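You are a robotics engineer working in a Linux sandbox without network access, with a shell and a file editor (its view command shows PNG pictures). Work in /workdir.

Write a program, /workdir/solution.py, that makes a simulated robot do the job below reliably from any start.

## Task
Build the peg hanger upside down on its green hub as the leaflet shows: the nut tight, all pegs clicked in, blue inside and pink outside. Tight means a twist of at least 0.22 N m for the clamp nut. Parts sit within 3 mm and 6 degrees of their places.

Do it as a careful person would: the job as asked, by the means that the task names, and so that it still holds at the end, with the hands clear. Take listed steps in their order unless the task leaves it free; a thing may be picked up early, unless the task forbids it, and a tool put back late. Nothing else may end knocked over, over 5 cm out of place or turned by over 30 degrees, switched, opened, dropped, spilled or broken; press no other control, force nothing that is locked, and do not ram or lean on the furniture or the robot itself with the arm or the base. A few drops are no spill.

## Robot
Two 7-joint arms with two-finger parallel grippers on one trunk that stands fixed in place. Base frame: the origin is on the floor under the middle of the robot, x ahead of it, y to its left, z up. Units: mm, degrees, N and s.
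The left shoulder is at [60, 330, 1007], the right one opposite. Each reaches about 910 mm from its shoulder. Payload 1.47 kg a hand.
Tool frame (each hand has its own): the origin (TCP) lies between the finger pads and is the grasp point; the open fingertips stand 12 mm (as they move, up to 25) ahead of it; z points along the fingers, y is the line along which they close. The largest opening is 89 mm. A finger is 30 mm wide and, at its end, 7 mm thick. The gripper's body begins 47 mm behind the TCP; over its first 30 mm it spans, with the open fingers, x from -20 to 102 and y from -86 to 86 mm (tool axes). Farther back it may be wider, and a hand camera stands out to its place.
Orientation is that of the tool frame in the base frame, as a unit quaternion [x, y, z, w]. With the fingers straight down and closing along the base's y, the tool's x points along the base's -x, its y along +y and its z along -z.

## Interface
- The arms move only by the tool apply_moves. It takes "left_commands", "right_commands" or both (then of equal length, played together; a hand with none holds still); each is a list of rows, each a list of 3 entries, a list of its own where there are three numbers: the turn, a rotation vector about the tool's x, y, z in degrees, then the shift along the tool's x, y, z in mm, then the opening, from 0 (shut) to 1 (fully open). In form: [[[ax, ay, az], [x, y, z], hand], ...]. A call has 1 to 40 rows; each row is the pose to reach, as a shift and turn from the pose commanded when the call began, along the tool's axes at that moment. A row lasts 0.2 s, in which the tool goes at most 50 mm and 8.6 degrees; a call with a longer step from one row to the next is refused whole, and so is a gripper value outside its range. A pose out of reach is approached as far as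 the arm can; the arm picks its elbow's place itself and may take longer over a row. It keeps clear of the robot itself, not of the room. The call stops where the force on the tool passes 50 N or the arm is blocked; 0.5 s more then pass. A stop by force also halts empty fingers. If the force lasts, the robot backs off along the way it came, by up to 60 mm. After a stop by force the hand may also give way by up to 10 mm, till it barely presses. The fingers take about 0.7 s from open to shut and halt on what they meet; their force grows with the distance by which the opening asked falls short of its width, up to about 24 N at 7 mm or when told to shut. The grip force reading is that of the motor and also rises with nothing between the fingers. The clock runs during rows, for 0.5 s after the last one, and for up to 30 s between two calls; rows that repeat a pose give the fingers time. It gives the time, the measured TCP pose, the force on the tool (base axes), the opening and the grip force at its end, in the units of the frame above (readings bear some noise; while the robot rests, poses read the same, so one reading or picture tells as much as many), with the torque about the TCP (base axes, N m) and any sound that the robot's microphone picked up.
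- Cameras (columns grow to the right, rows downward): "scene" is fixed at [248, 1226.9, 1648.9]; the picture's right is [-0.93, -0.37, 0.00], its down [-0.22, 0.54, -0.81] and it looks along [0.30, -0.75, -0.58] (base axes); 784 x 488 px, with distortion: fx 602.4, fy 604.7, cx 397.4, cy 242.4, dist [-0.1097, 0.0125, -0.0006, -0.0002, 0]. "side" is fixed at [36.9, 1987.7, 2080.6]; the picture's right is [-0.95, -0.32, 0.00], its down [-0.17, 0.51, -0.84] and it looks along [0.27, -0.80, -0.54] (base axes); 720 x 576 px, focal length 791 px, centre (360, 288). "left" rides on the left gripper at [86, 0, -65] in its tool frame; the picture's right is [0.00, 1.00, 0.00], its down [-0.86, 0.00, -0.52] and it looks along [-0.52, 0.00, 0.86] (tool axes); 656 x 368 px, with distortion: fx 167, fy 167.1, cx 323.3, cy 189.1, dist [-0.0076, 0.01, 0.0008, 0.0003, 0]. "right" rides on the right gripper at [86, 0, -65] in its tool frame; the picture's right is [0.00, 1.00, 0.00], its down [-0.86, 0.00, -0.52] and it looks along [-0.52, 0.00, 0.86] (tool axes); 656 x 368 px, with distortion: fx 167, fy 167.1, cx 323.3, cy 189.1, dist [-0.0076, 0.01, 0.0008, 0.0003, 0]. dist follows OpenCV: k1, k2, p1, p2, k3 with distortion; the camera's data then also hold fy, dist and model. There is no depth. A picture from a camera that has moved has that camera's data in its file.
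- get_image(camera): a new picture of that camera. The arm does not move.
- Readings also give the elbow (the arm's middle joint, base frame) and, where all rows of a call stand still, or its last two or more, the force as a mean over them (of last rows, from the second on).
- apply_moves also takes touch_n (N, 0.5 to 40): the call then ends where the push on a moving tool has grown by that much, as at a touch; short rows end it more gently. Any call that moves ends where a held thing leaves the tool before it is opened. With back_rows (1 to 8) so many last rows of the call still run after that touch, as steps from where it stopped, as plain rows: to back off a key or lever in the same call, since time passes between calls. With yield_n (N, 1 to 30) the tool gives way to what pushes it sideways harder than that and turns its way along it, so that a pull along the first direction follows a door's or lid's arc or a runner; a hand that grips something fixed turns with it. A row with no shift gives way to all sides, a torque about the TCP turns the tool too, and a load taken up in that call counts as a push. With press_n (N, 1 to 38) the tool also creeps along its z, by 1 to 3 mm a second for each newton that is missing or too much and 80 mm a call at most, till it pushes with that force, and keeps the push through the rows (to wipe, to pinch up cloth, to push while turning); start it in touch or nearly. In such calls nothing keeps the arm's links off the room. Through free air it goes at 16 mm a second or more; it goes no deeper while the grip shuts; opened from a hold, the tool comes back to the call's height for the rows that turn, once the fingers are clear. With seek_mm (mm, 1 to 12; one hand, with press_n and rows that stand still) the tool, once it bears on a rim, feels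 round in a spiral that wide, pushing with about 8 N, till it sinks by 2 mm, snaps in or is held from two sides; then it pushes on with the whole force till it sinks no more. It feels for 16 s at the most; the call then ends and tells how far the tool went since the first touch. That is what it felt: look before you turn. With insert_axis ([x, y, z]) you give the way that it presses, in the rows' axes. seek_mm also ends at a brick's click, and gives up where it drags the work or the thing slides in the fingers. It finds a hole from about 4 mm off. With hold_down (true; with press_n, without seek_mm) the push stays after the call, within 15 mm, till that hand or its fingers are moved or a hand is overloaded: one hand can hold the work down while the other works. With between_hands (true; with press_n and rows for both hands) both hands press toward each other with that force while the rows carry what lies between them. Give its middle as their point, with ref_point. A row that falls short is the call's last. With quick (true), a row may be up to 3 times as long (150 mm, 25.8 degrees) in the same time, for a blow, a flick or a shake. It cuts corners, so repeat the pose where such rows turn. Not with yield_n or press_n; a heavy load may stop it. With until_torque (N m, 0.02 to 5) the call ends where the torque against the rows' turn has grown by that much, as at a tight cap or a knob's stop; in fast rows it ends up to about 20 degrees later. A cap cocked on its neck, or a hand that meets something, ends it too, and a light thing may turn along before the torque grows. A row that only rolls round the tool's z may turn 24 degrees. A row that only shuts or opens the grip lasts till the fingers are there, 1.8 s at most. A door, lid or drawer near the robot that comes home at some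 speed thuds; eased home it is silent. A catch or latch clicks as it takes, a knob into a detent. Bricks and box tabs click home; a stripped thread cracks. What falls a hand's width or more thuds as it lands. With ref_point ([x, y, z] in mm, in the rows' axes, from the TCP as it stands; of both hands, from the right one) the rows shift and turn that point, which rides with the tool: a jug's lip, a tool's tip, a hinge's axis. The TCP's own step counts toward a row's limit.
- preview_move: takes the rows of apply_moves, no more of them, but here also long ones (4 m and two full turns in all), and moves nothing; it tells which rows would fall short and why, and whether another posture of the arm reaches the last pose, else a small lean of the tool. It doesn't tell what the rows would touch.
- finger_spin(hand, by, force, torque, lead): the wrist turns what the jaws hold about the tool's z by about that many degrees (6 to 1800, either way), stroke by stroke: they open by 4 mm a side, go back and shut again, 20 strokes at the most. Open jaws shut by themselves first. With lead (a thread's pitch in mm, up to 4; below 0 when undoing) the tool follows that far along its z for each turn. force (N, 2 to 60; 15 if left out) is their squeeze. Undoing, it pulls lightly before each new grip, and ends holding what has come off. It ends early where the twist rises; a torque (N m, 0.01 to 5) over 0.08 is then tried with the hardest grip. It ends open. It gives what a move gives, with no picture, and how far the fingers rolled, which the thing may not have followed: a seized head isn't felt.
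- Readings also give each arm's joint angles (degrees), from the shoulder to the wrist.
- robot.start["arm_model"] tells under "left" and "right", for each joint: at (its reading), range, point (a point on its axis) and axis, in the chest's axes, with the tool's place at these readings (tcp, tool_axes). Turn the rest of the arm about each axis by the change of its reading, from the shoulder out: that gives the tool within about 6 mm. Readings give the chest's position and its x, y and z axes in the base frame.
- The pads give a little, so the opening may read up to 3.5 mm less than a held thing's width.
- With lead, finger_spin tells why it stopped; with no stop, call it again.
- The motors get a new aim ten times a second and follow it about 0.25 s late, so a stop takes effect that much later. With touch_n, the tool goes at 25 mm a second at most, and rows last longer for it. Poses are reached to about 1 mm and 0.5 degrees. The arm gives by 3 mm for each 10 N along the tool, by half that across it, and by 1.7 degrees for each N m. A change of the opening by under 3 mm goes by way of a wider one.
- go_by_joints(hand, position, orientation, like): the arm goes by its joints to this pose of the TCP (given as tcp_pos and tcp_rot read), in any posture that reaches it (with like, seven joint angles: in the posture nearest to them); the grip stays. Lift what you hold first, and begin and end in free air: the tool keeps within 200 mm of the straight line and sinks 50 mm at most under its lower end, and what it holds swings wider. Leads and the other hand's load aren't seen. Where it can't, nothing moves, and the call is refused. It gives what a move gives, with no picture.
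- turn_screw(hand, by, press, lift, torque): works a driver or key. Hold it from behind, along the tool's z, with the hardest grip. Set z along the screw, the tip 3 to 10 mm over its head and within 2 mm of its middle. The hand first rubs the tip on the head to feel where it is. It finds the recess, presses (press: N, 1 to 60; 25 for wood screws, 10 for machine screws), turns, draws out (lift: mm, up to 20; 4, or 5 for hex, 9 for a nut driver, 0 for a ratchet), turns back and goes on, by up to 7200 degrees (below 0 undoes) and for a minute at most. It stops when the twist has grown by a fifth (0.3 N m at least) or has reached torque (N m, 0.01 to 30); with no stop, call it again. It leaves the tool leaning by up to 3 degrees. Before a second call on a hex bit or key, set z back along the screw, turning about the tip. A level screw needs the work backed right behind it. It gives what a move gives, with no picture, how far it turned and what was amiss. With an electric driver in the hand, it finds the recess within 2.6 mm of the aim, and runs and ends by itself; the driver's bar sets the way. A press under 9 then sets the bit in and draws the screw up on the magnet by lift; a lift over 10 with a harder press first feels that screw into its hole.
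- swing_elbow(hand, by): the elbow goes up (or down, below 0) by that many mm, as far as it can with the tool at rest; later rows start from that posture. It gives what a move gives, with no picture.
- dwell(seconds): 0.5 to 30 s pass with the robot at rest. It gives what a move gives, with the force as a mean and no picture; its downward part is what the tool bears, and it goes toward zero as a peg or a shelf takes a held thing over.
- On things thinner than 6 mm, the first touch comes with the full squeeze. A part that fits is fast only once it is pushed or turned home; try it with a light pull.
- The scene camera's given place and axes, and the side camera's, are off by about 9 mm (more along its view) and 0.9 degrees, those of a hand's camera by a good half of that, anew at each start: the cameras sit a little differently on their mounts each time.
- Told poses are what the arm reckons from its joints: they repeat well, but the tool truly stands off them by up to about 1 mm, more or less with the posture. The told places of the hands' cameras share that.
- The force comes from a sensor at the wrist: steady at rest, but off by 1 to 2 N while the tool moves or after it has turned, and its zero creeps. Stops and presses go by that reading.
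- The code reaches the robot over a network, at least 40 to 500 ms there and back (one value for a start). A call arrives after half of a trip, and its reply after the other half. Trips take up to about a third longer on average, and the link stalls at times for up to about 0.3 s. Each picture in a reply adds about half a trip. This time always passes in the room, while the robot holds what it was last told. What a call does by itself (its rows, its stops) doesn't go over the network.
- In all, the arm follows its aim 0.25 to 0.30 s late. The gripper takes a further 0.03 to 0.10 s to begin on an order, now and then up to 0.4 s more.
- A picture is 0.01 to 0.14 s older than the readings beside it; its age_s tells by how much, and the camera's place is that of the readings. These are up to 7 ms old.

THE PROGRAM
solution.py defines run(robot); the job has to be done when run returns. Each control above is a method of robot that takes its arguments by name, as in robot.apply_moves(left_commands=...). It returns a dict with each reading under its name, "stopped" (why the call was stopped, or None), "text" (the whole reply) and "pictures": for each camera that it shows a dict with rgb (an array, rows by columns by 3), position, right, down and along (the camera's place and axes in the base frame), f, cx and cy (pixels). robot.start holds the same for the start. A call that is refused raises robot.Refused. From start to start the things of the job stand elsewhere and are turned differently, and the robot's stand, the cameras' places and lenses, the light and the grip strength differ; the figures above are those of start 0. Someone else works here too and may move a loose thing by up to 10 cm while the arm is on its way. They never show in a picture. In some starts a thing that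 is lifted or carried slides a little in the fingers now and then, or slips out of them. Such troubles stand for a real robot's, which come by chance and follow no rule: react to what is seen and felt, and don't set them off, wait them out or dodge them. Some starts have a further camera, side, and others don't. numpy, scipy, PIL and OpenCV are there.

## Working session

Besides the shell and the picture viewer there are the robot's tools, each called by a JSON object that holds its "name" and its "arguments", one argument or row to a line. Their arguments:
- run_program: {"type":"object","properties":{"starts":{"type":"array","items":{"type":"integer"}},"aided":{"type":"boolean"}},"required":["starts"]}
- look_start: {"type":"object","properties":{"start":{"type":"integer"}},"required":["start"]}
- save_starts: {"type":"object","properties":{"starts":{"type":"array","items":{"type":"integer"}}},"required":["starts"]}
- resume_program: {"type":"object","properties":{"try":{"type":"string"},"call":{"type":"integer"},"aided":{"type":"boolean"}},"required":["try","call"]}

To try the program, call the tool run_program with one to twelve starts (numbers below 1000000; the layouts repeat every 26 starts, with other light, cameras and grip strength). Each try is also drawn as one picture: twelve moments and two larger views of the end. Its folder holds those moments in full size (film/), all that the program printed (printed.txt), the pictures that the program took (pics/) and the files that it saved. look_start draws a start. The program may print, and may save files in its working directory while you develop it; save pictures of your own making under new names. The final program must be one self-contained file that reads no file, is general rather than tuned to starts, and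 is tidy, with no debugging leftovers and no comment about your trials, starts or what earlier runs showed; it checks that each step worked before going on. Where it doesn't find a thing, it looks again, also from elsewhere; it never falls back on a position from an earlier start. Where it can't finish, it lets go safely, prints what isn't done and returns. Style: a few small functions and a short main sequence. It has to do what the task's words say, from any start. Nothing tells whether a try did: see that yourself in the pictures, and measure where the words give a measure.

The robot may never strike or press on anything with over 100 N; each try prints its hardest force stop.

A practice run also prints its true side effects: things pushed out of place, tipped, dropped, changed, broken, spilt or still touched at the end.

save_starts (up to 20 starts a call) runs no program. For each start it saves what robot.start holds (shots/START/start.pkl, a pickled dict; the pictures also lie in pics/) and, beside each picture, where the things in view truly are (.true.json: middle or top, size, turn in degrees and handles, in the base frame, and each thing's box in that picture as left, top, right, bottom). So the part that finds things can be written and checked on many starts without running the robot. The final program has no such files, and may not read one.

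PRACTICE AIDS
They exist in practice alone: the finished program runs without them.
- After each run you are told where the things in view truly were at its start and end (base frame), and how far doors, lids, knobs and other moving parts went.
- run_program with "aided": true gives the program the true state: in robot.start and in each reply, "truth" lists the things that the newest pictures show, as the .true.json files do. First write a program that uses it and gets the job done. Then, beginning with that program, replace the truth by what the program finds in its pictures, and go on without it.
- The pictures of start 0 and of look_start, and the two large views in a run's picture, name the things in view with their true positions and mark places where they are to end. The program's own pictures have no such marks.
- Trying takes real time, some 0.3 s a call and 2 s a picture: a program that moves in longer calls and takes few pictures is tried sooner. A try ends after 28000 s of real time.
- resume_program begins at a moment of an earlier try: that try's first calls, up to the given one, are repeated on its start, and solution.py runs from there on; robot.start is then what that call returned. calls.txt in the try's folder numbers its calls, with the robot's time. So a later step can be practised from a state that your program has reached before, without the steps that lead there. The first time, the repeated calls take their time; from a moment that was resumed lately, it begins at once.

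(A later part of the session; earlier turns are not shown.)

```bash
cd /workdir; cat src/e_see.py src/e2_stray.py src/f_bench.py
```

```text
# ---------------------------------------------------------------- finding things

# First guesses along an arm, since a fit doesn't find holes that are far off.
SLIDES = np.array([shift(way) for way in (0, -6, 6, -12, 12)])


def plane(middle, half, z, cell=2.0):
    """A level grid of points round a middle, half mm to each side."""
    half = np.broadcast_to(half, 2)
    return grid(*(np.arange(m - h, m + h, cell) for m, h in zip(middle, half)), [z])[:, :, 0]


def from_above(pictures, points, colour):
    """At each point, from -1 where the pictures show the table there to 1 where they show the colour."""
    total = sum(votes(colour, picture.sample(points)) / picture.distance(points)[..., None] ** 2 for picture in pictures)
    return np.float32(total[..., 0] / (total[..., 1] + 1e-12))


def peaks(scores, least, spacing):
    """The cells of a map's local maxima, the best first."""
    scores = ndimage.gaussian_filter(scores.astype(float), 0.7)
    cells, found = np.argwhere((scores == ndimage.maximum_filter(scores, spacing)) & (scores > least)), []
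    for cell in sorted(map(tuple, cells), key=lambda cell: -scores[cell]):
        if all(abs(np.subtract(cell, other)).max() > spacing / 2 for other in found):
            found.append(cell)
    return found


def match(image, inside, around):
    return cv2.filter2D(image, -1, inside / inside.sum() - around / around.sum(), borderType=cv2.BORDER_CONSTANT)


def find_hub(pictures):
    """The hub roughly: a green disc in a wooden surround at the same place in all pictures."""
    radius, best = np.linalg.norm(plane((0, 0), 66, 0, 4), axis=-1), (0, None)
    for z in range(600, 950, 10):
        points = plane((600, 0), (350, 500), z, 4)
        rgb = np.array([picture.sample(points) for picture in pictures])
        image = (share("green", rgb) - share("wood", rgb)).mean(0).astype(np.float32)
        scores = match(image, radius < 44, (radius > 48) & (radius < 60))
        best = max(best, (scores.max(), tuple(points.reshape(-1, 3)[scores.argmax()])))
    if best[0] < 0.7:
        return None
    hubs = flat(*best[1]) @ turn(Z, np.arange(-36, 36.0))
    rails = np.concatenate([apply(spoke, solid((85, 165, -10, 10, -4, -4))) for spoke in SPOKES])
    return max(hubs, key=lambda hub: sum(share("wood", p.sample(apply(hub, rails))).sum() for p in pictures))


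def calibrate(hand, pictures, hub):
    """Finds the hub and the camera's error on its mount together, from views of the hub all round."""
    def model(numbers):
        for picture in pictures:
            picture.pose = picture.told @ screw(numbers[:6])
            yield from ((picture, hub @ flat(*numbers[6:]), piece) for piece in PIECES["hub"])

    numbers, met = fit(model, [6, 6, 6, 0.6, 0.6, 0.6, 10, 10, 10, 3], (12, 6, 3, 1.5))
    hand.mount = numbers[:6]
    return hub @ flat(*numbers[6:]), met.mean()


def find_tall(pictures, hub):
    """Points on top of big pale things beyond the hub, such as the leaflet, which leans back from its foot."""
    pictures = [picture.without(apply(hub, JIG)) for picture in pictures]
    points = plane(place(hub)[:2] + [350, 0], (250, 800), hub[2, 3] - JIG_HEIGHT, 4)
    image = from_above(pictures, points, "white")
    nearest_seen = ndimage.distance_transform_edt(image == 0, return_distances=False, return_indices=True)
    pale = ndimage.binary_opening(image[tuple(nearest_seen)] > 0.1, np.ones((7, 7)))
    pale = np.maximum.accumulate(ndimage.binary_propagation(ndimage.binary_erosion(pale, np.ones((13, 13))), mask=pale))
    points[..., 2] += np.minimum(4 + 2.2 * 4 * pale.cumsum(0), 280)
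    return points[pale]


def measure(pictures, pose, pieces, spread, frame=None):
    """Fits a thing's pose to its pieces' outlines, and tells what share of each was met in each picture.

    spread holds how far off the pose may be along and about the axes of its own frame, or of the given one.
    """
    free, frame = np.flatnonzero(spread), pose if frame is None else frame
    moved = lambda numbers: about(frame, screw(numbers @ np.eye(6)[free])) @ pose
    numbers, met = fit(lambda numbers: ((picture, moved(numbers), piece) for picture in pictures for piece in pieces),
                       np.array(spread)[free], (5, 2.5, 1.2))
    return moved(numbers), met.reshape(len(pictures), -1)


def best_fit(pictures, poses, pieces, spread, frame=None):
    """Measures from each of several first guesses in the pictures that show most; gives the best, and how well each piece was met."""
    corners = apply(poses[0], pieces[0].corners)
    inside = np.linspace(corners, corners.mean(0), 4)
    near = sorted(pictures, key=lambda picture: -((picture.sample(inside).max(-1) > 1) / picture.distance(inside)).sum())[:4]
    fits = [measure(near, pose, pieces, spread, frame) for pose in poses]
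    return max(((pose, met.max(0)) for pose, met in fits), key=lambda result: result[1].sum())


def is_there(part, met):
    """Whether enough of a part's outline was met, and of an upright arm one of the holes."""
    return met[0] > 0.22 and (part.kind != "arm" or part.rest() or met[1:].max() > 0.3)


def bosses(pictures, arm):
    """From -1 to 1, whether the dark flanks of an arm's bosses show where they should: only they tell its upper side."""
    dips, flank = [], np.arange(5, 11.1, 0.25)[:, None, None] * ring(np.arange(-35, 36, 10))
    for picture, x, heading in itertools.product(pictures, SOCKETS.values(), (0, 180)):
        boss = arm @ flat(x, 0, BOSS_TOP - 1, heading)
        eye, rgb = apply(inv(boss), place(picture.pose)), picture.sample(apply(boss, flank))
        if np.linalg.norm(eye) < min(3 * eye[0], 3 * eye[2], 450) and rgb.max(-1).min() > 1:
            light = np.log(rgb.mean((1, 2)))
            dips.append((np.minimum(np.maximum.accumulate(light), np.maximum.accumulate(light[::-1])[::-1]) - light).max())
    return min(np.minimum(dips, 0.15).mean() / 0.03 - 1, 1) if dips else 0


def find_arms(pictures, points):
    image, offsets = from_above(pictures, points + ARM_TOP * Z, "white"), plane((1, 1), 91, 0)
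    yaws, scores, found = np.arange(0, 180, 4), [], []
    for yaw in yaws:
        along, across, _ = np.moveaxis(abs(offsets @ turn(Z, yaw)[:3, :3]), -1, 0)
        scores.append(match(image, (along < 76) & (across < 8), (along < 88) & (across < 24) & ((along > 79) | (across > 16))))
    for cell in peaks(np.max(scores, 0), 1.15, 13):
        middle = flat(*points[cell], yaws[np.argmax([score[cell] for score in scores])])
        if all(abs(apply(inv(arm), place(middle))[1]) > 12 or apart(arm @ shift(66.5), middle) > 110 for arm in found):
            guesses = np.concatenate([middle @ turn(Z, end) @ shift(-66.5) @ SLIDES for end in (0, 180)])
            pose, met = best_fit(pictures, guesses, PIECES["arm"], (5, 3, 0, 0, 0, 3))
            if min(met[0], met[1:].max()) > 0.3:
                found.append(pose)
    return found


def find_nuts(pictures, points):
    radius = np.linalg.norm(plane((1, 1), 57, 0), axis=-1)
    scores = match(from_above(pictures, points + 4 * Z, "green"), radius < 35, (radius > 40) & (radius < 52))
    fits = [best_fit(pictures, [shift(*points[cell])], PIECES["nut"], (5, 5, 0, 0, 0, 0)) for cell in peaks(scores, 1.2, 35)]
    return [pose for pose, met in fits if met[0] > 0.3]


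def find_pegs(pictures, points, colour):
    """Pegs that stand in the rack: their colour fills the same upright line in all pictures."""
    points = points[::2, ::2] + [0, 0, RACK_HEIGHT - STEM]
    scores = np.mean([from_above(pictures, points + z * Z, colour) for z in (25, 42, 58, 75)], 0)
    fits = [best_fit(pictures, shift(*points[cell]) @ turn(Z, [0, 60, 120]), PIECES[colour], (3, 3, 0, 0, 0, 20))
            for cell in peaks(scores, 0.6, 9)]
    return [pose for pose, met in fits if met[0] > 0.4]


def find_upright(pictures, points, kind):
    """The parts of a kind that rest upright: a fit that lets them lean or rise doesn't move them."""
    poses = find_pegs(pictures, points, kind) if kind in SOCKETS else (find_arms if kind == "arm" else find_nuts)(pictures, points)
    return [part for part in (Part(kind, pose) for pose in poses)
            if part.off(best_fit(pictures, [part.pose], PIECES[kind], (2, 2, 2, 3, 3, 3), part.pose @ MIDDLES[kind])[0]) < 4]


def find_table(pictures, points):
    """The lines that bound the table's top."""
    bare = ndimage.binary_opening(from_above(pictures, points, "white") < -0.6, iterations=12)
    return ConvexHull(cv2.boxPoints(cv2.minAreaRect(points[bare][:, :2].astype(np.float32)))).equations


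def carve(pictures, points, colour, known):
    """At each point, from -1 where the pictures look through it at the table to 1 where all show the colour; known points hide."""
    total = np.tile(np.float32([0, 0.5]), points.shape[:-1] + (1,))
    for picture in pictures:
        image = np.dstack([votes(colour, picture.raw * picture.balance), picture.depths(known) + 8])
        for layer, sums in zip(points, total):
            found = cv2.remap(image, np.float32(picture.project(layer)), None, cv2.INTER_LINEAR)
            sums += found[..., :2] * (picture.distance(layer)[..., None] < found[..., 2:])
    return total[..., 0] / total[..., 1]


def search(filled, points, kind):
    """The part that best fills a carved grid, low down and with nothing round it, by rounds of random trials; and its score."""
    random, shape, low, cell = np.random.default_rng(0), apply(inv(MIDDLES[kind]), SHAPES[kind]), points[0, 0, 0], np.ptp(points[:2, 0, 0, 0])
    around = solid(np.c_[shape.min(0) - 9, shape.max(0) + 9].ravel())
    samples = random.choice(shape, 90), random.choice(around[abs(KDTree(shape).query(around)[0] - 8) < 2], 60)
    weights = np.maximum(filled.ravel(), 0.01).astype(float) ** 8
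    middles = screw(np.c_[random.choice(points.reshape(-1, 3), 8000, p=weights / weights.sum()), random.normal(0, 180, (8000, 3))])
    for size in (12, 9, 7, 5, 4, 3, 2, 1.5, 1, 0.7):
        middles[:, 2, 3] += np.maximum(low[2] - apply(middles, samples[0])[..., 2].min(1), 0)
        cover, spill = (ndimage.map_coordinates(filled, (apply(middles, sample) - low).T / cell, order=1).mean(0) for sample in samples)
        scores = cover - 0.5 * np.maximum(spill, 0) - (middles[:, 2, 3] - low[2]) / 1000
        best = middles[np.argsort(-scores)[:int(12 * size)]]
        middles = np.r_[best, random.choice(best, 2500) @ screw(random.normal(0, size, (2500, 6)) * [1, 0.4, 0.4, 3, 1, 1])]
    return Part(kind, best[0] @ inv(MIDDLES[kind])), scores.max()


def measure_stray(pictures, part, table):
    """Fits a part that may lie in any way from each way round, and lays it level if it nearly is; gives 0 if it isn't there, else how well it fits."""
    def attempt(end, roll):
        middle = flat(*part.middle(), bearing(end * along)) @ turn(Y, -end * slope) @ turn(X, roll)
        may_roll = 15 * (part.kind == "arm" or abs(along[2]) > 0.7)
        return measure(pictures, middle @ inv(MIDDLES[part.kind]), ALL_PIECES[part.kind], (6, 3, 3, may_roll, 3, 3), middle)

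    def merit(pose, met):
        return met.mean(0).sum() + 0.1 * pose[2, 2] + 0.4 * (part.kind == "arm" and bosses(pictures, pose))

    along = (part.pose @ MIDDLES[part.kind])[:3, 0]
    slope = np.degrees(np.arctan2(along[2], np.hypot(*along[:2])))
    fits = [attempt(end, roll) for end in (1, -1) for roll in (range(0, 360, 45) if part.kind == "arm" else (0, 90))]
    part.pose, met = best = max(fits, key=lambda result: merit(*result))
    note("fits", sorted(((round(float(merit(*f)), 1), int(Part(part.kind, f[0]).rest())) for f in fits), reverse=True)[:6], met[:, 0])
    rest = RESTS[part.kind][part.rest()]
    frame = part.pose @ inv(rest)
    level = flat(*place(frame)[:2], table, bearing(frame[:3, 0])) @ rest
    part.pose = level if part.off(level) < 5 else part.pose
    return max(merit(*best), 0.1) * (met[:, 0].max() > 0.3)


# ---------------------------------------------------------------- the bench

# Views: the yaw, distance and lean of the camera; for the loose parts, first the place beside the hub.
HUB_VIEWS = [(0, 260, 25), (-140, 190, 0), (-70, 170, 0), (0, 160, 35), (70, 170, 0), (100, 200, 30), (140, 190, 0)]
CHECK_VIEWS = [[(-80, 210, 10), (0, 230, 0), (80, 210, 10)], [(140, 260, 0), (40, 240, 30), (-40, 240, 30), (-140, 260, 0)]]
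TABLE_VIEWS = [[(-30, 150, 0, 300, 10), (-30, 330, 80, 270, 20), (-30, 330, 0, 340, 0), (-30, 330, -80, 270, 20)],
               [(130, 150, 0, 260, 10), (100, 450, 0, 280, 10), (-130, 480, 120, 280, 0), (-130, 120, -120, 260, 0),
                (-50, 60, -60, 260, 35), (0, 80, 0, 280, 40), (0, 0, 135, 240, -50), (0, 0, 65, 240, -50)]]
CLOSE_VIEWS = [(-135, 180, -40), (-45, 180, -40), (0, 200, -15), (45, 180, -40), (135, 180, -40)]


class Bench:
    """What is known of the things on the table, and the hands' ways over them."""

    def __init__(self, robot):
        self.hands = [Hand(robot, "left"), Hand(robot, "right")]
        self.hub, self.table, self.outline = None, 0.0, None
        self.fixed, self.parts, self.holes = np.zeros((0, 3)), [], []

    def other(self, hand):
        return self.hands[hand is self.hands[0]]

    def nearest(self, part):
        return min(self.hands, key=lambda hand: apart(hand.pose, part.pose))

    def loose(self, kind):
        return [part for part in self.parts if part.kind == kind and not part.mounted]

    def missing(self, kind):
        return COUNTS[kind] - sum(part.kind == kind for part in self.parts)

    def from_edge(self, points):
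        return -(points[..., :2] @ self.outline[:, :2].T + self.outline[:, 2]).max(-1)

    def is_open(self, points):
        """Which points are over the table and not over the leaflet."""
        leaflet = Heights(self.tall, self.table)
        return (self.from_edge(points) > 0) & (leaflet.tops[leaflet.cells(points)] < self.table + 25)

    def is_new(self, part):
        return self.is_open(part.middle()) and all(np.linalg.norm(part.middle() - other.middle()) > 9 for other in self.parts)

    def points(self, *skipped):
        return np.concatenate([self.fixed] + [part.points() for part in self.parts if part not in skipped])

    def heights(self, *skipped, under=1e4):
        points = self.points(*skipped)
        return Heights(points[points[:, 2] < self.table + under], self.table)

    def swing(self, hand, goal):
        """Swings a hand to a pose or over it, rising first as far as the way there needs."""
        tops = self.heights(hand.held)
        for height in min(hand.pose[2, 3], goal[2, 3]) + np.arange(0, 400, 15):
            start = hand.raised(hand.pose, height)
            way = np.linspace(hand.solve(start, hand.joints)[0][0], hand.solve(hand.raised(goal, height))[0][0], 50)
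            if tops.room(hand.forward(way)[0], hand.body()) > 18:
                break
        else:
            raise Trouble("there is no free way for the hand")
        if np.linalg.norm(place(start) - place(hand.pose)) > 3:
            hand.move(start)
        if hand.swing(way[-1]):
            raise Trouble("the hand didn't get through")

    def park(self, *hands):
        for hand in hands:
            if apart(hand.pose, hand.home) > 20:
                self.swing(hand, hand.home)

    def travel(self, hand, *poses, opening=None):
        """Takes a hand through poses in free air, with the other one out of the way."""
        self.park(self.other(hand))
        self.swing(hand, poses[0])
        if opening is not None or np.linalg.norm(place(poses[-1]) - place(hand.pose)) > 4:
            hand.move(*poses, opening=opening, step=20)

    def view(self, hand, target, yaw, distance, lean):
        """A picture of a point; the camera leans and backs off as much more as reach and room ask for."""
        tops, away = self.heights(hand.held), flat(*target, bearing(target - hand.shoulder))
        for more, back in sorted(itertools.product(range(-20, 50, 5), range(0, 150, 30)), key=lambda way: abs(way[0]) + way[1]):
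            pose = away @ turn(Y, -more) @ pointing(yaw, lean) @ shift(z=-distance - back) @ inv(CAMERA)
            if hand.reaches(pose)[0] and tops.room(pose, hand.body()) > 30:
                self.travel(hand, pose, opening=None if hand.held or hand.opening == 89 else 89)
                break
        return hand.picture()

    def hide(self, picture, part):
        """The picture without what stands between the camera and a part."""
        own, others = part.points(), self.points(part)[len(self.fixed) if part is self.hub else 0:]
        others = others[others[:, 2] > own[:, 2].min() + 11]
        nearest = KDTree(picture.project(own)).query(picture.project(others))[1]
        return picture.without(others[picture.distance(others) < picture.distance(own)[nearest]])

    def find_hub(self):
        """Finds the hub, the table's height and the leaflet, and calibrates both cameras on the hub."""
        self.park(*self.hands)
        for x, z in ((520, 90), (420, 130)):
            overview = []
            for hand, y in itertools.product(self.hands, (-280, 0)):
                self.travel(hand, shift(*hand.shoulder + [x, y * hand.side, z]) @ pointing(0) @ inv(CAMERA))
                overview.append(hand.picture())
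            rough = find_hub(overview)
            if rough is not None:
                break
        else:
            raise Trouble("the hub isn't to be seen")
        self.set_hub(rough, overview)
        pictures = {hand: [picture for picture in overview if picture.hand is hand] +
                    [self.view(hand, place(rough), *view) for view in HUB_VIEWS] for hand in self.hands[::-1]}
        (first, first_met), (second, second_met) = (calibrate(hand, views, rough) for hand, views in pictures.items())
        if min(first_met, second_met) < 0.2:
            raise Trouble("the views of the hub don't agree")
        self.set_hub(first @ screw(unscrew(inv(first) @ second) / 2), overview)
        return [picture for views in pictures.values() for picture in views[:4] + views[-1:]]

    def set_hub(self, pose, overview):
        self.hub, self.table = Part("hub", pose), pose[2, 3] - JIG_HEIGHT
        self.tall = find_tall(overview, pose)
        self.fixed = np.r_[apply(pose, JIG), self.tall]

    def locate(self, pictures, kind, middle, half, cell):
        """The likeliest part of a kind, other than the known ones, in the room round a middle; and its score."""
        alike = np.concatenate([self.tall] + [part.points() for part in self.parts + [self.hub] if COLOURS[part.kind] == COLOURS[kind]])
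        top, points = plane(middle[:2], 800, self.table, 4), plane(middle[:2], half, self.table, cell)[:, :, None]
        top, room = top[self.is_open(top) & (self.from_edge(top) > 8)], points + np.arange(0, 160, cell)[:, None] * Z
        pictures = [picture.without().blacked(picture.covered(alike, 9) | ~picture.covered(top)) for picture in pictures]
        return search(np.where(self.is_open(points), carve(pictures, room, COLOURS[kind], self.points()), -1), room, kind)

    def look_closer(self, guess, pictures):
        """Finds a part that may lie in any way from close by, and adds it to the known ones; the new views join the pictures."""
        hand = min(self.hands, key=lambda hand: np.linalg.norm(guess.middle() - hand.shoulder))
        self.parts.append(guess)
        close = [self.view(hand, guess.middle(), *view) for view in CLOSE_VIEWS]
        pictures += close
        better, score = self.locate(close, guess.kind, self.parts.pop().middle(), 110, 2.5)
        upright = find_upright([picture.without(self.fixed) for picture in close], plane(guess.middle()[:2], 200, self.table), guess.kind)
        tried = [part for part in upright if self.is_new(part)] + [better, guess] * int(score > 0.1)
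        merits = [measure_stray([self.hide(picture, part) for picture in close], part, self.table) * self.is_new(part) for part in tried]
        note("merits", round(score, 2), np.array(merits), [part.middle().round() for part in tried])
        if any(merits):
            self.parts.append(tried[np.argmax(merits)])
            self.parts[-1].seen_close = True
            note("fine", round(score, 2), True, "rest", self.parts[-1].rest(), part=self.parts[-1].pose, kind=guess.kind)
        return any(merits)

    def find_again(self, part):
        self.parts.remove(part)
        if not self.look_closer(part, []):
            raise Trouble(f"the {part.name} isn't where it should be")

    def find_strays(self, pictures, kind):
        """Looks all over the table for missing parts that may lie in any way."""
        for _ in range(self.missing(kind) + 2):
            if self.missing(kind) < 1:
                return
            guess, score = self.locate(pictures, kind, place(self.hub.pose) + 50, (330, 720), 4)
            note("coarse", kind, round(score, 2), part=guess.pose, kind=kind)
            if score < 0.1:
                return
            self.look_closer(guess, pictures)

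    def survey(self, pictures=()):
        """Finds all loose parts anew; while some are missing, it looks again from elsewhere."""
        mounted, pictures = [part for part in self.parts if part.mounted], list(pictures)
        hidden = np.concatenate([apply(self.hub.pose, JIG)] + [part.points() for part in mounted])
        points = plane(place(self.hub.pose)[:2] + 50, (330, 720), self.table)
        for views in TABLE_VIEWS:
            for hand in sorted(self.hands, key=lambda hand: -apart(hand.pose, hand.home)):
                pictures += [self.view(hand, place(self.hub.pose) + [x, y * hand.side, -JIG_HEIGHT], yaw * hand.side, *view)
                             for x, y, yaw, *view in views]
            clear = [picture.without(hidden) for picture in pictures]
            self.outline = find_table(clear, points) if self.outline is None else self.outline
            self.parts = mounted + [part for kind in COUNTS if len([part for part in mounted if part.kind == kind]) < COUNTS[kind]
                                    for part in find_upright(clear, points, kind) if self.is_open(part.middle())]
            if not any(self.missing(kind) > 0 for kind in COUNTS):
                break
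        for part in self.parts:
            if part.kind in SOCKETS and not part.mounted and all(apart(part.pose, hole) > 10 for hole in self.holes):
                self.holes.append(part.pose)
                self.fixed = np.r_[self.fixed, solid((-24, 24, -24, 24, 0, RACK_HEIGHT)) + [*place(part.pose)[:2], self.table]]
        for kind in COUNTS:
            self.find_strays(pictures, kind)
```

```bash
cd /workdir; cat src/g_plan.py
```

```text
# ---------------------------------------------------------------- planning

class Hold:
    """How a part is held that rests in a certain way.

    A grip is a cost and a frame on the part that lies back mm ahead of the TCP. A slant is a cost, a swivel,
    a roll and an opening: the hand comes down turned by so much, and the closing fingers turn the part into
    the grip. The hand takes a last look from hover mm over a pick, and goes straight for clear mm over a goal.
    """

    def __init__(self, rest, grips, slants, width, spread, back=FINGERTIP, hover=28, clear=25):
        self.costs, self.frames = (np.array(column) for column in zip(*sorted(grips, key=lambda grip: grip[0])))
        self.grips, self.slants, self.back, self.rest = self.frames @ shift(z=-back), sorted(slants), back, rest
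        self.width, self.opening, self.hover, self.clear, self.spread = width, self.slants[0][3], hover, clear, spread

    def up(self, pose):
        return pose[:3, :3] @ self.rest[2, :3]

    def picks(self, pose, swivel, roll, opening):
        frames = pose @ self.frames
        frames[:, :3, :3] = turn(self.up(pose), swivel)[:3, :3] @ frames[:, :3, :3]
        return shift(*self.up(pose) * (opening / 2 + 4) * sine(roll)) @ frames @ turn(X, roll) @ shift(z=-self.back)


def both_ways(*angles):
    return sorted({sign * angle for angle in angles for sign in (1, -1)})


def lengthwise(rest, stations, width, swivels=(0, 15, 30)):
    """The hold of a long part that lies on the table; stations are costs and places along it, from its middle."""
    leans = [(tilt, 0) for tilt in both_ways(0, 12, 24, 36) + [48, 58]] + [(0, 4.5)]
    grips = [(cost + abs(tilt) / 8 + higher + 2 * (side == 0),
              inv(rest) @ flat(x, 0, 2.5 + 15 * sine(tilt) + higher, side) @ shift(13 * np.sign(tilt) * sine(tilt)) @ pointing(0, tilt))
             for cost, x in stations for side in (0, 180) for tilt, higher in leans]
    slants = [(abs(swivel) / 4 + abs(roll) / 2, swivel, roll, {0: 28, 15: 36, 30: 48, 45: 64}[abs(swivel)])
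              for swivel in both_ways(*swivels) for roll in both_ways(0, 5, 10)]
    return Hold(rest, grips, slants, width, (4 * (rest[2, 2] > 0.9), 3, 0, 0, 0, 2))


def nut_hold(rest, height, width):
    grips = [(tilt / 4, inv(rest) @ shift(z=height + 15 * sine(tilt)) @ pointing(0, tilt)) for tilt in range(0, 51, 10)]
    slants = [(abs(swivel) / 90, swivel, 0, width + 13) for swivel in range(-180, 180, 15)]
    return Hold(rest, grips, slants, width, (4, 4, 0, 0, 0, 0), hover=32, clear=17)


def peg_holds(upright, *others):
    grips = [(abs(z - 54) / 5 + abs(tilt) / 8, shift(z=z) @ pointing(side, tilt))
             for z in (47, 54, 62, 72) for side in (0, 180) for tilt in both_ways(0, 8, 16, 24, 32) + [40, 48]]
    slants = [(abs(swivel) / 4, swivel, 0, 26 + abs(swivel) // 5) for swivel in both_ways(0, 15, 30)]
    stations = [(1, -22), (0, -14), (30, -2), (30, 12), (30, 26)]
    return [Hold(upright, grips, slants, 12, (0.25, 1, 0, 0, 0, 0), back=0, hover=60, clear=55)] + [
        lengthwise(rest, stations, width) for rest, width in zip(others, (13, 13, 17, 17))]


# One hold for each way of resting. Only an upright one sets a part in its place; from the others it changes hands.
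HOLDS = {"arm": [lengthwise(RESTS["arm"][0], [(abs(x - 52) / 20 + max(x - 102, 0) / 4, x - 66.5) for x in [*range(2, 133, 10), 137, 142]], 18, (0, 15, 30, 45))] +
                [lengthwise(rest, [(abs(abs(x) - 45) / 10, x) for x in range(-65, 66, 10)], width)
                 for rest, width in zip(RESTS["arm"][1:], (13, 13, 18))],
         "nut": [nut_hold(RESTS["nut"][0], 6.5, 33), nut_hold(RESTS["nut"][1], 12, 72)],
         **{colour: peg_holds(*RESTS[colour]) for colour in SOCKETS}}
RISE, HAND_OVER, SET_ASIDE = 80, 20, 40
EXITS = [(np.zeros(2), 0)] + [(way * ring(heading)[:2], yaw) for yaw in (0, 25, -25, 50, -50)
                              for way in range(20, 121, 20) for heading in range(0, 360, 30)]

# A goal is a place on a host part: its pose in the host's frame, and the (cost, yaw) turns that it allows.
Goal = namedtuple("Goal", "host offset turns")
Pick = namedtuple("Pick", "cost hand part hold grip opening route")


def way_out(hand, part, lifted, grip, body, tops, floor):
    """The hand's route from just over a pick to free air; a part under the jig is drawn out, if need be first along its length."""
    def is_free(start, end):
        line = start @ screw(np.linspace(0, unscrew(inv(start) @ end), 14))
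        rubs = (floor.over(apply(line @ inv(grip), shape)) < 0).sum(1)
        return ((rubs - np.minimum.accumulate(rubs)).max() < 5 and all(tops.room(pose, body) > 1.5 for pose in line[::-1])
                and hand.reaches(line, RISE - 15).all())

    shape, outward = SHAPES[part.kind][::3], ring(bearing(apply(lifted, FINGERTIP * Z) - part.middle()))
    for drawn in (shift(*way * outward) @ lifted for way in (0, 20, 40, 60)):
        if not is_free(lifted, drawn):
            return None
        for way, yaw in EXITS:
            out = shift(*way) @ about(shift(*apply(drawn, FINGERTIP * Z)), turn(Z, yaw)) @ drawn
            if tops.room(out @ inv(grip), shape) > 0 and is_free(drawn, out):
                return [lifted, drawn, out, shift(z=RISE - 15) @ out]


def pick_options(bench, part, skipped=None):
    """The cheapest way to take a part up, for each hand and grip that has one."""
    hold, tops, floor, found = HOLDS[part.kind][part.rest()], bench.heights(part, skipped), bench.heights(part, skipped, under=45), {}
    up = hold.up(part.pose)
    descent = np.array([shift(*up * way) for way in np.linspace(0, hold.hover, 1 if up[2] > 0.999 else 4)])
    for hand, (cost, swivel, roll, opening) in itertools.product(bench.hands, hold.slants):
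        todo = np.array([i for i in range(len(hold.grips)) if (hand, i) not in found], int)
        if len(hold.grips) - len(todo) > 40:
            continue
        picks = hold.picks(part.pose, swivel, roll, opening)
        for i in todo[hand.reaches(picks[todo], RISE)]:
            if tops.room(descent @ picks[i], gripper(opening)) < 1:
                continue
            if swivel and part.kind == "arm":
                swept = about(shift(*place(part.pose @ hold.frames[i])), turn(up, np.linspace(0, 0.9 * swivel, 7))) @ part.pose
                if floor.room(swept, SHAPES["arm"]) < -1:
                    continue
            route = way_out(hand, part, shift(*15 * up) @ picks[i], hold.grips[i], gripper(opening), tops, floor)
            if route:
                found[hand, i] = Pick(cost + hold.costs[i], hand, part, hold, hold.grips[i], opening, np.array([picks[i], *route]))
    return found


def place_options(bench, name, goal, skipped=None):
    """The cheapest turn of a goal, as (cost, offset), for each hand and grip that can put a part there."""
    hold, tops, found = HOLDS[name][0], bench.heights(skipped), {}
    usable = np.arange(1 if name == "nut" else len(hold.grips))
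    for hand, (cost, yaw) in itertools.product(bench.hands, sorted(goal.turns)):
        todo = np.array([i for i in usable if (hand, i) not in found], int)
        tools = goal.host.pose @ goal.offset @ turn(Z, yaw) @ hold.grips
        for i in todo[hand.reaches(tools[todo], hold.clear)]:
            if tops.room(tools[i], gripper(hold.opening)) > -2:
                found[hand, i] = cost, goal.offset @ turn(Z, yaw)
    return found


def cheapest(picks, places):
    """The cheapest (cost, pick, offset) that takes a part to a goal; offset is None if it has to be set aside first."""
    ways, takers = [(pick.cost + SET_ASIDE, pick, None) for pick in picks.values()], {hand: way for (hand, _), way in places.items()}
    for key, pick in picks.items():
        if pick.part.rest():
            ways += [(pick.cost + HAND_OVER, pick, way[1]) for hand, way in takers.items() if hand is not pick.hand and pick.cost < 30]
        elif key in places:
            ways.append((pick.cost + places[key][0], pick, places[key][1]))
    return min(ways, key=lambda way: way[0], default=(1000, None, None))


def next_move(bench, name, picks, goals):
    """Shares the goals out among the loose parts, and gives the pick, the goal and the offset to begin with."""
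    parts, places = list(picks), [place_options(bench, name, goal) for goal in goals]
    ways = [[cheapest(picks[part], options) for options in places] for part in parts]
    costs = np.reshape([[way[0] for way in row] for row in ways], (len(parts), len(goals)))
    pairs = [(i, j) for i, j in zip(*linear_sum_assignment(costs ** 1.5)) if ways[i][j][1]]
    if not pairs:
        raise Trouble(f"no {NAMES[name]} is found within reach")
    i, j = min(pairs, key=lambda pair: apart(parts[pair[0]].pose @ MIDDLES[name], bench.hub.pose) if name == "arm" else -costs[pair])
    return ways[i][j][1], goals[j], ways[i][j][2]


def pushes(part):
    """Pushes on a lying part, each as a point on it, a way, and the pose in which that should leave the part."""
    middle, half = part.pose @ MIDDLES[part.kind], {"arm": 76, "nut": 0}.get(part.kind, 40)
    for station, heading, length in itertools.product(both_ways(0, 0.6 * half, 0.95 * half), range(0, 360, 90 if half else 30), (20, 40, 70)):
        point, way = apply(middle, station * X) + (1 if part.kind == "arm" else -4) * Z, length * ring(bearing(middle[:3, 0]) + heading)
        swing = np.degrees(np.arctan(length * ring(heading)[1] * station / (station ** 2 + half ** 2 / 3 + 1)))
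        if heading % 180 or not station:
            yield point, way, shift(*point + way) @ turn(Z, swing) @ shift(*-point) @ part.pose


def push_route(bench, tops, own, point, way):
    """A hand and its route for a push with shut fingers: in along their length, and then the way itself."""
    def is_free(start, end):
        return not any(tops.hits(apply(pose, body)).any() for pose in np.linspace(end, start, 9))

    body, ahead, backs = gripper(0), ring(bearing(way)), np.arange(0, 120, 2)
    for tilt, yaw in itertools.product((0, 15, 30, -30, 45, 55, 63), sorted(range(0, 360, 15), key=lambda yaw: -sine(yaw))):
        tool = flat(*point, bearing(way) + yaw) @ pointing(0, tilt) @ shift(15 * np.sign(tilt), 0, -FINGERTIP)
        touching = (own.over(apply(tool, body[body[:, 2] > -16]) - backs[:, None, None] * ahead) < 1.5).any(1)
        start = shift(*-ahead * backs[touching].max(initial=0)) @ tool
        for back, hand in itertools.product((30, 60, 100, 150) if is_free(start, shift(*way + 6 * ahead) @ start) else (), bench.hands):
            route = np.array([start @ shift(z=-back), start, shift(*way + 6 * ahead) @ start])
            if min(tops.room(route[0], body), own.room(route[0], body)) > 3 and is_free(*route[:2]) and hand.reaches(route, 40).all():
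                return hand, route


def best_push(bench, part):
    """A push into the open, as a hand, its route and the part's pose after it; if possible one that frees the part at once."""
    def helps(pose):
        return (crowding(pose) < 0.96 * crowding(part.pose) and max(rubs(pose), rubs((pose + part.pose) / 2)) <= rubs(part.pose) + 0.05
                and bench.from_edge(apply(pose, shape)).min() > 15 and bench.is_open(apply(pose, shape)).all())

    tops, own, shape = bench.heights(part), Heights(part.points(), bench.table - 9), SHAPES[part.kind][::3]
    tall = ndimage.gaussian_filter(np.float32(tops.tops > bench.table + 45), 25)
    crowding = lambda pose: np.quantile(tall[tops.cells(apply(pose, shape))], 0.2)
    rubs = lambda pose: tops.hits(apply(shift(z=2) @ pose, shape)).mean()
    routes = ((push_route(bench, tops, own, point, way), pose)
              for point, way, pose in sorted(pushes(part), key=lambda push: crowding(push[2])) if helps(pose))
    found = itertools.islice(((*route, pose) for route, pose in routes if route), 8)
    return max(found, key=lambda push: min(len(pick_options(bench, Part(part.kind, push[2]), part)), 20), default=None)


def resting_places(bench, hand):
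    """Stacks of poses at which the held part could rest: empty holes of the rack for an upright peg, else the table."""
    if hand.hold is HOLDS[hand.held.kind][0] and hand.held.kind in SOCKETS:
        return [hole @ turn(Z, both_ways(0, 30, 150) + [180]) for hole in bench.holes
                if all(apart(hole, part.pose) > 10 for part in bench.parts if part is not hand.held)]
    spots = plane(place(bench.hub.pose)[:2], (200, 500), bench.table, 40).reshape(-1, 3)
    spots = spots[bench.from_edge(spots) > np.ptp(SHAPES[hand.held.kind], axis=0).max() / 2 + 30]
    return [shift(*spot) @ turn(Z, np.arange(0, 360, 20)) @ hand.hold.rest
            for spot in sorted(spots, key=lambda spot: spot[0] + 0.5 * abs(spot[1] - hand.pose[1, 3] / 2))]


def free_spot(bench, hand, goals):
    """A pose at which the held part can be put down, and best be taken on to one of the goals."""
    part, tops = hand.held, bench.heights(hand.held)
    margin, lift = (20, 2) if hand.hold.back else (0, STEM + 1)
    around = np.array([shift(*margin * ring(heading)[:2], lift) for heading in range(0, 360, 60)])
    places, found = [place_options(bench, part.kind, goal, part) for goal in goals], []
    for poses in resting_places(bench, hand):
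        for pose in poses[hand.reaches(poses @ hand.grip, RISE)]:
            if (tops.room(around @ pose, SHAPES[part.kind]) > 0
                    and tops.room(shift(z=1 - lift) @ around @ pose @ hand.grip, gripper(hand.hold.opening)) > 0):
                picks = pick_options(bench, Part(part.kind, pose), part)
                found.append((min((cheapest(picks, options)[0] for options in places), default=0), pose))
                break
        if found and (found[-1][0] % HAND_OVER < 5 and found[-1][0] < SET_ASIDE or len(found) > 20):
            break
    return min(found, key=lambda way: way[0], default=(0, None))[1]


def clearings(bench):
    """Places on the table between the arms, first the open ones, where a part that falls is easy to take up."""
    spots = plane((530, 30), (150, 450), bench.table, 60).reshape(-1, 3)
    room = np.minimum(KDTree(bench.fixed[:, :2]).query(spots[:, :2])[0], bench.from_edge(spots) - 40)
    return spots[np.argsort(abs(spots[:, 1]) / 20 - np.minimum(room, 110))]


def meeting_place(bench, giver, taker, grip):
    """A pose of the held part in free air at which the hands come to it from either side, as much from above as can be."""
    tops, across = bench.heights(giver.held), np.eye(4)
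    across[:3, :3] = Rotation.align_vectors([giver.side * Y], [grip[:3, 2] - giver.grip[:3, 2]])[0].as_matrix()
    turns = turn(Z, [0, 25, -25])[:, None] @ turn(Y, np.arange(0, 360, 20)) @ across @ shift(*-place(grip + giver.grip) / 2)
    turns = sorted(turns.reshape(-1, 4, 4), key=lambda pose: (pose @ (grip + giver.grip))[2, 2].round(1))[:30]
    for spot, z in itertools.product(clearings(bench), (120, 190, 260)):
        poses = shift(*spot + z * Z) @ turns
        for hand, tool in ((giver, giver.grip), (taker, grip)):
            poses = poses[hand.reaches(poses @ tool) & hand.reaches(poses @ tool @ shift(z=-120))]
        for pose in poses:
            if tops.room(pose @ giver.grip, giver.body()) > 30 and tops.room(pose @ grip, gripper(50)) > 30:
                return pose


def taking_over(bench, giver, goal):
    """The cheapest pick by which the other hand can take the held part on to a goal, and the goal's offset for it."""
    part, hold = giver.held, HOLDS[giver.held.kind][0]
    others, body = KDTree(apply(giver.grip, gripper(round(giver.width) + 12))), gripper(hold.opening)
    places = place_options(bench, part.kind, goal, part)
    for (taker, i), (_, offset) in sorted(places.items(), key=lambda way: way[1][0] + hold.costs[way[0][1]]):
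        descent = np.array([shift(z=way) for way in (0, hold.hover / 2, hold.hover)]) @ hold.grips[i]
        if taker is not giver and all((others.query(apply(tool, body), distance_upper_bound=30)[0] > 4.5 - 0.08 * np.minimum(body[:, 2], 0)).all()
                                      for tool in descent):
            pose = meeting_place(bench, giver, taker, hold.grips[i])
            if pose is not None:
                return Pick(0, taker, part, hold, hold.grips[i], hold.opening, pose @ descent), offset
    return None, None
```

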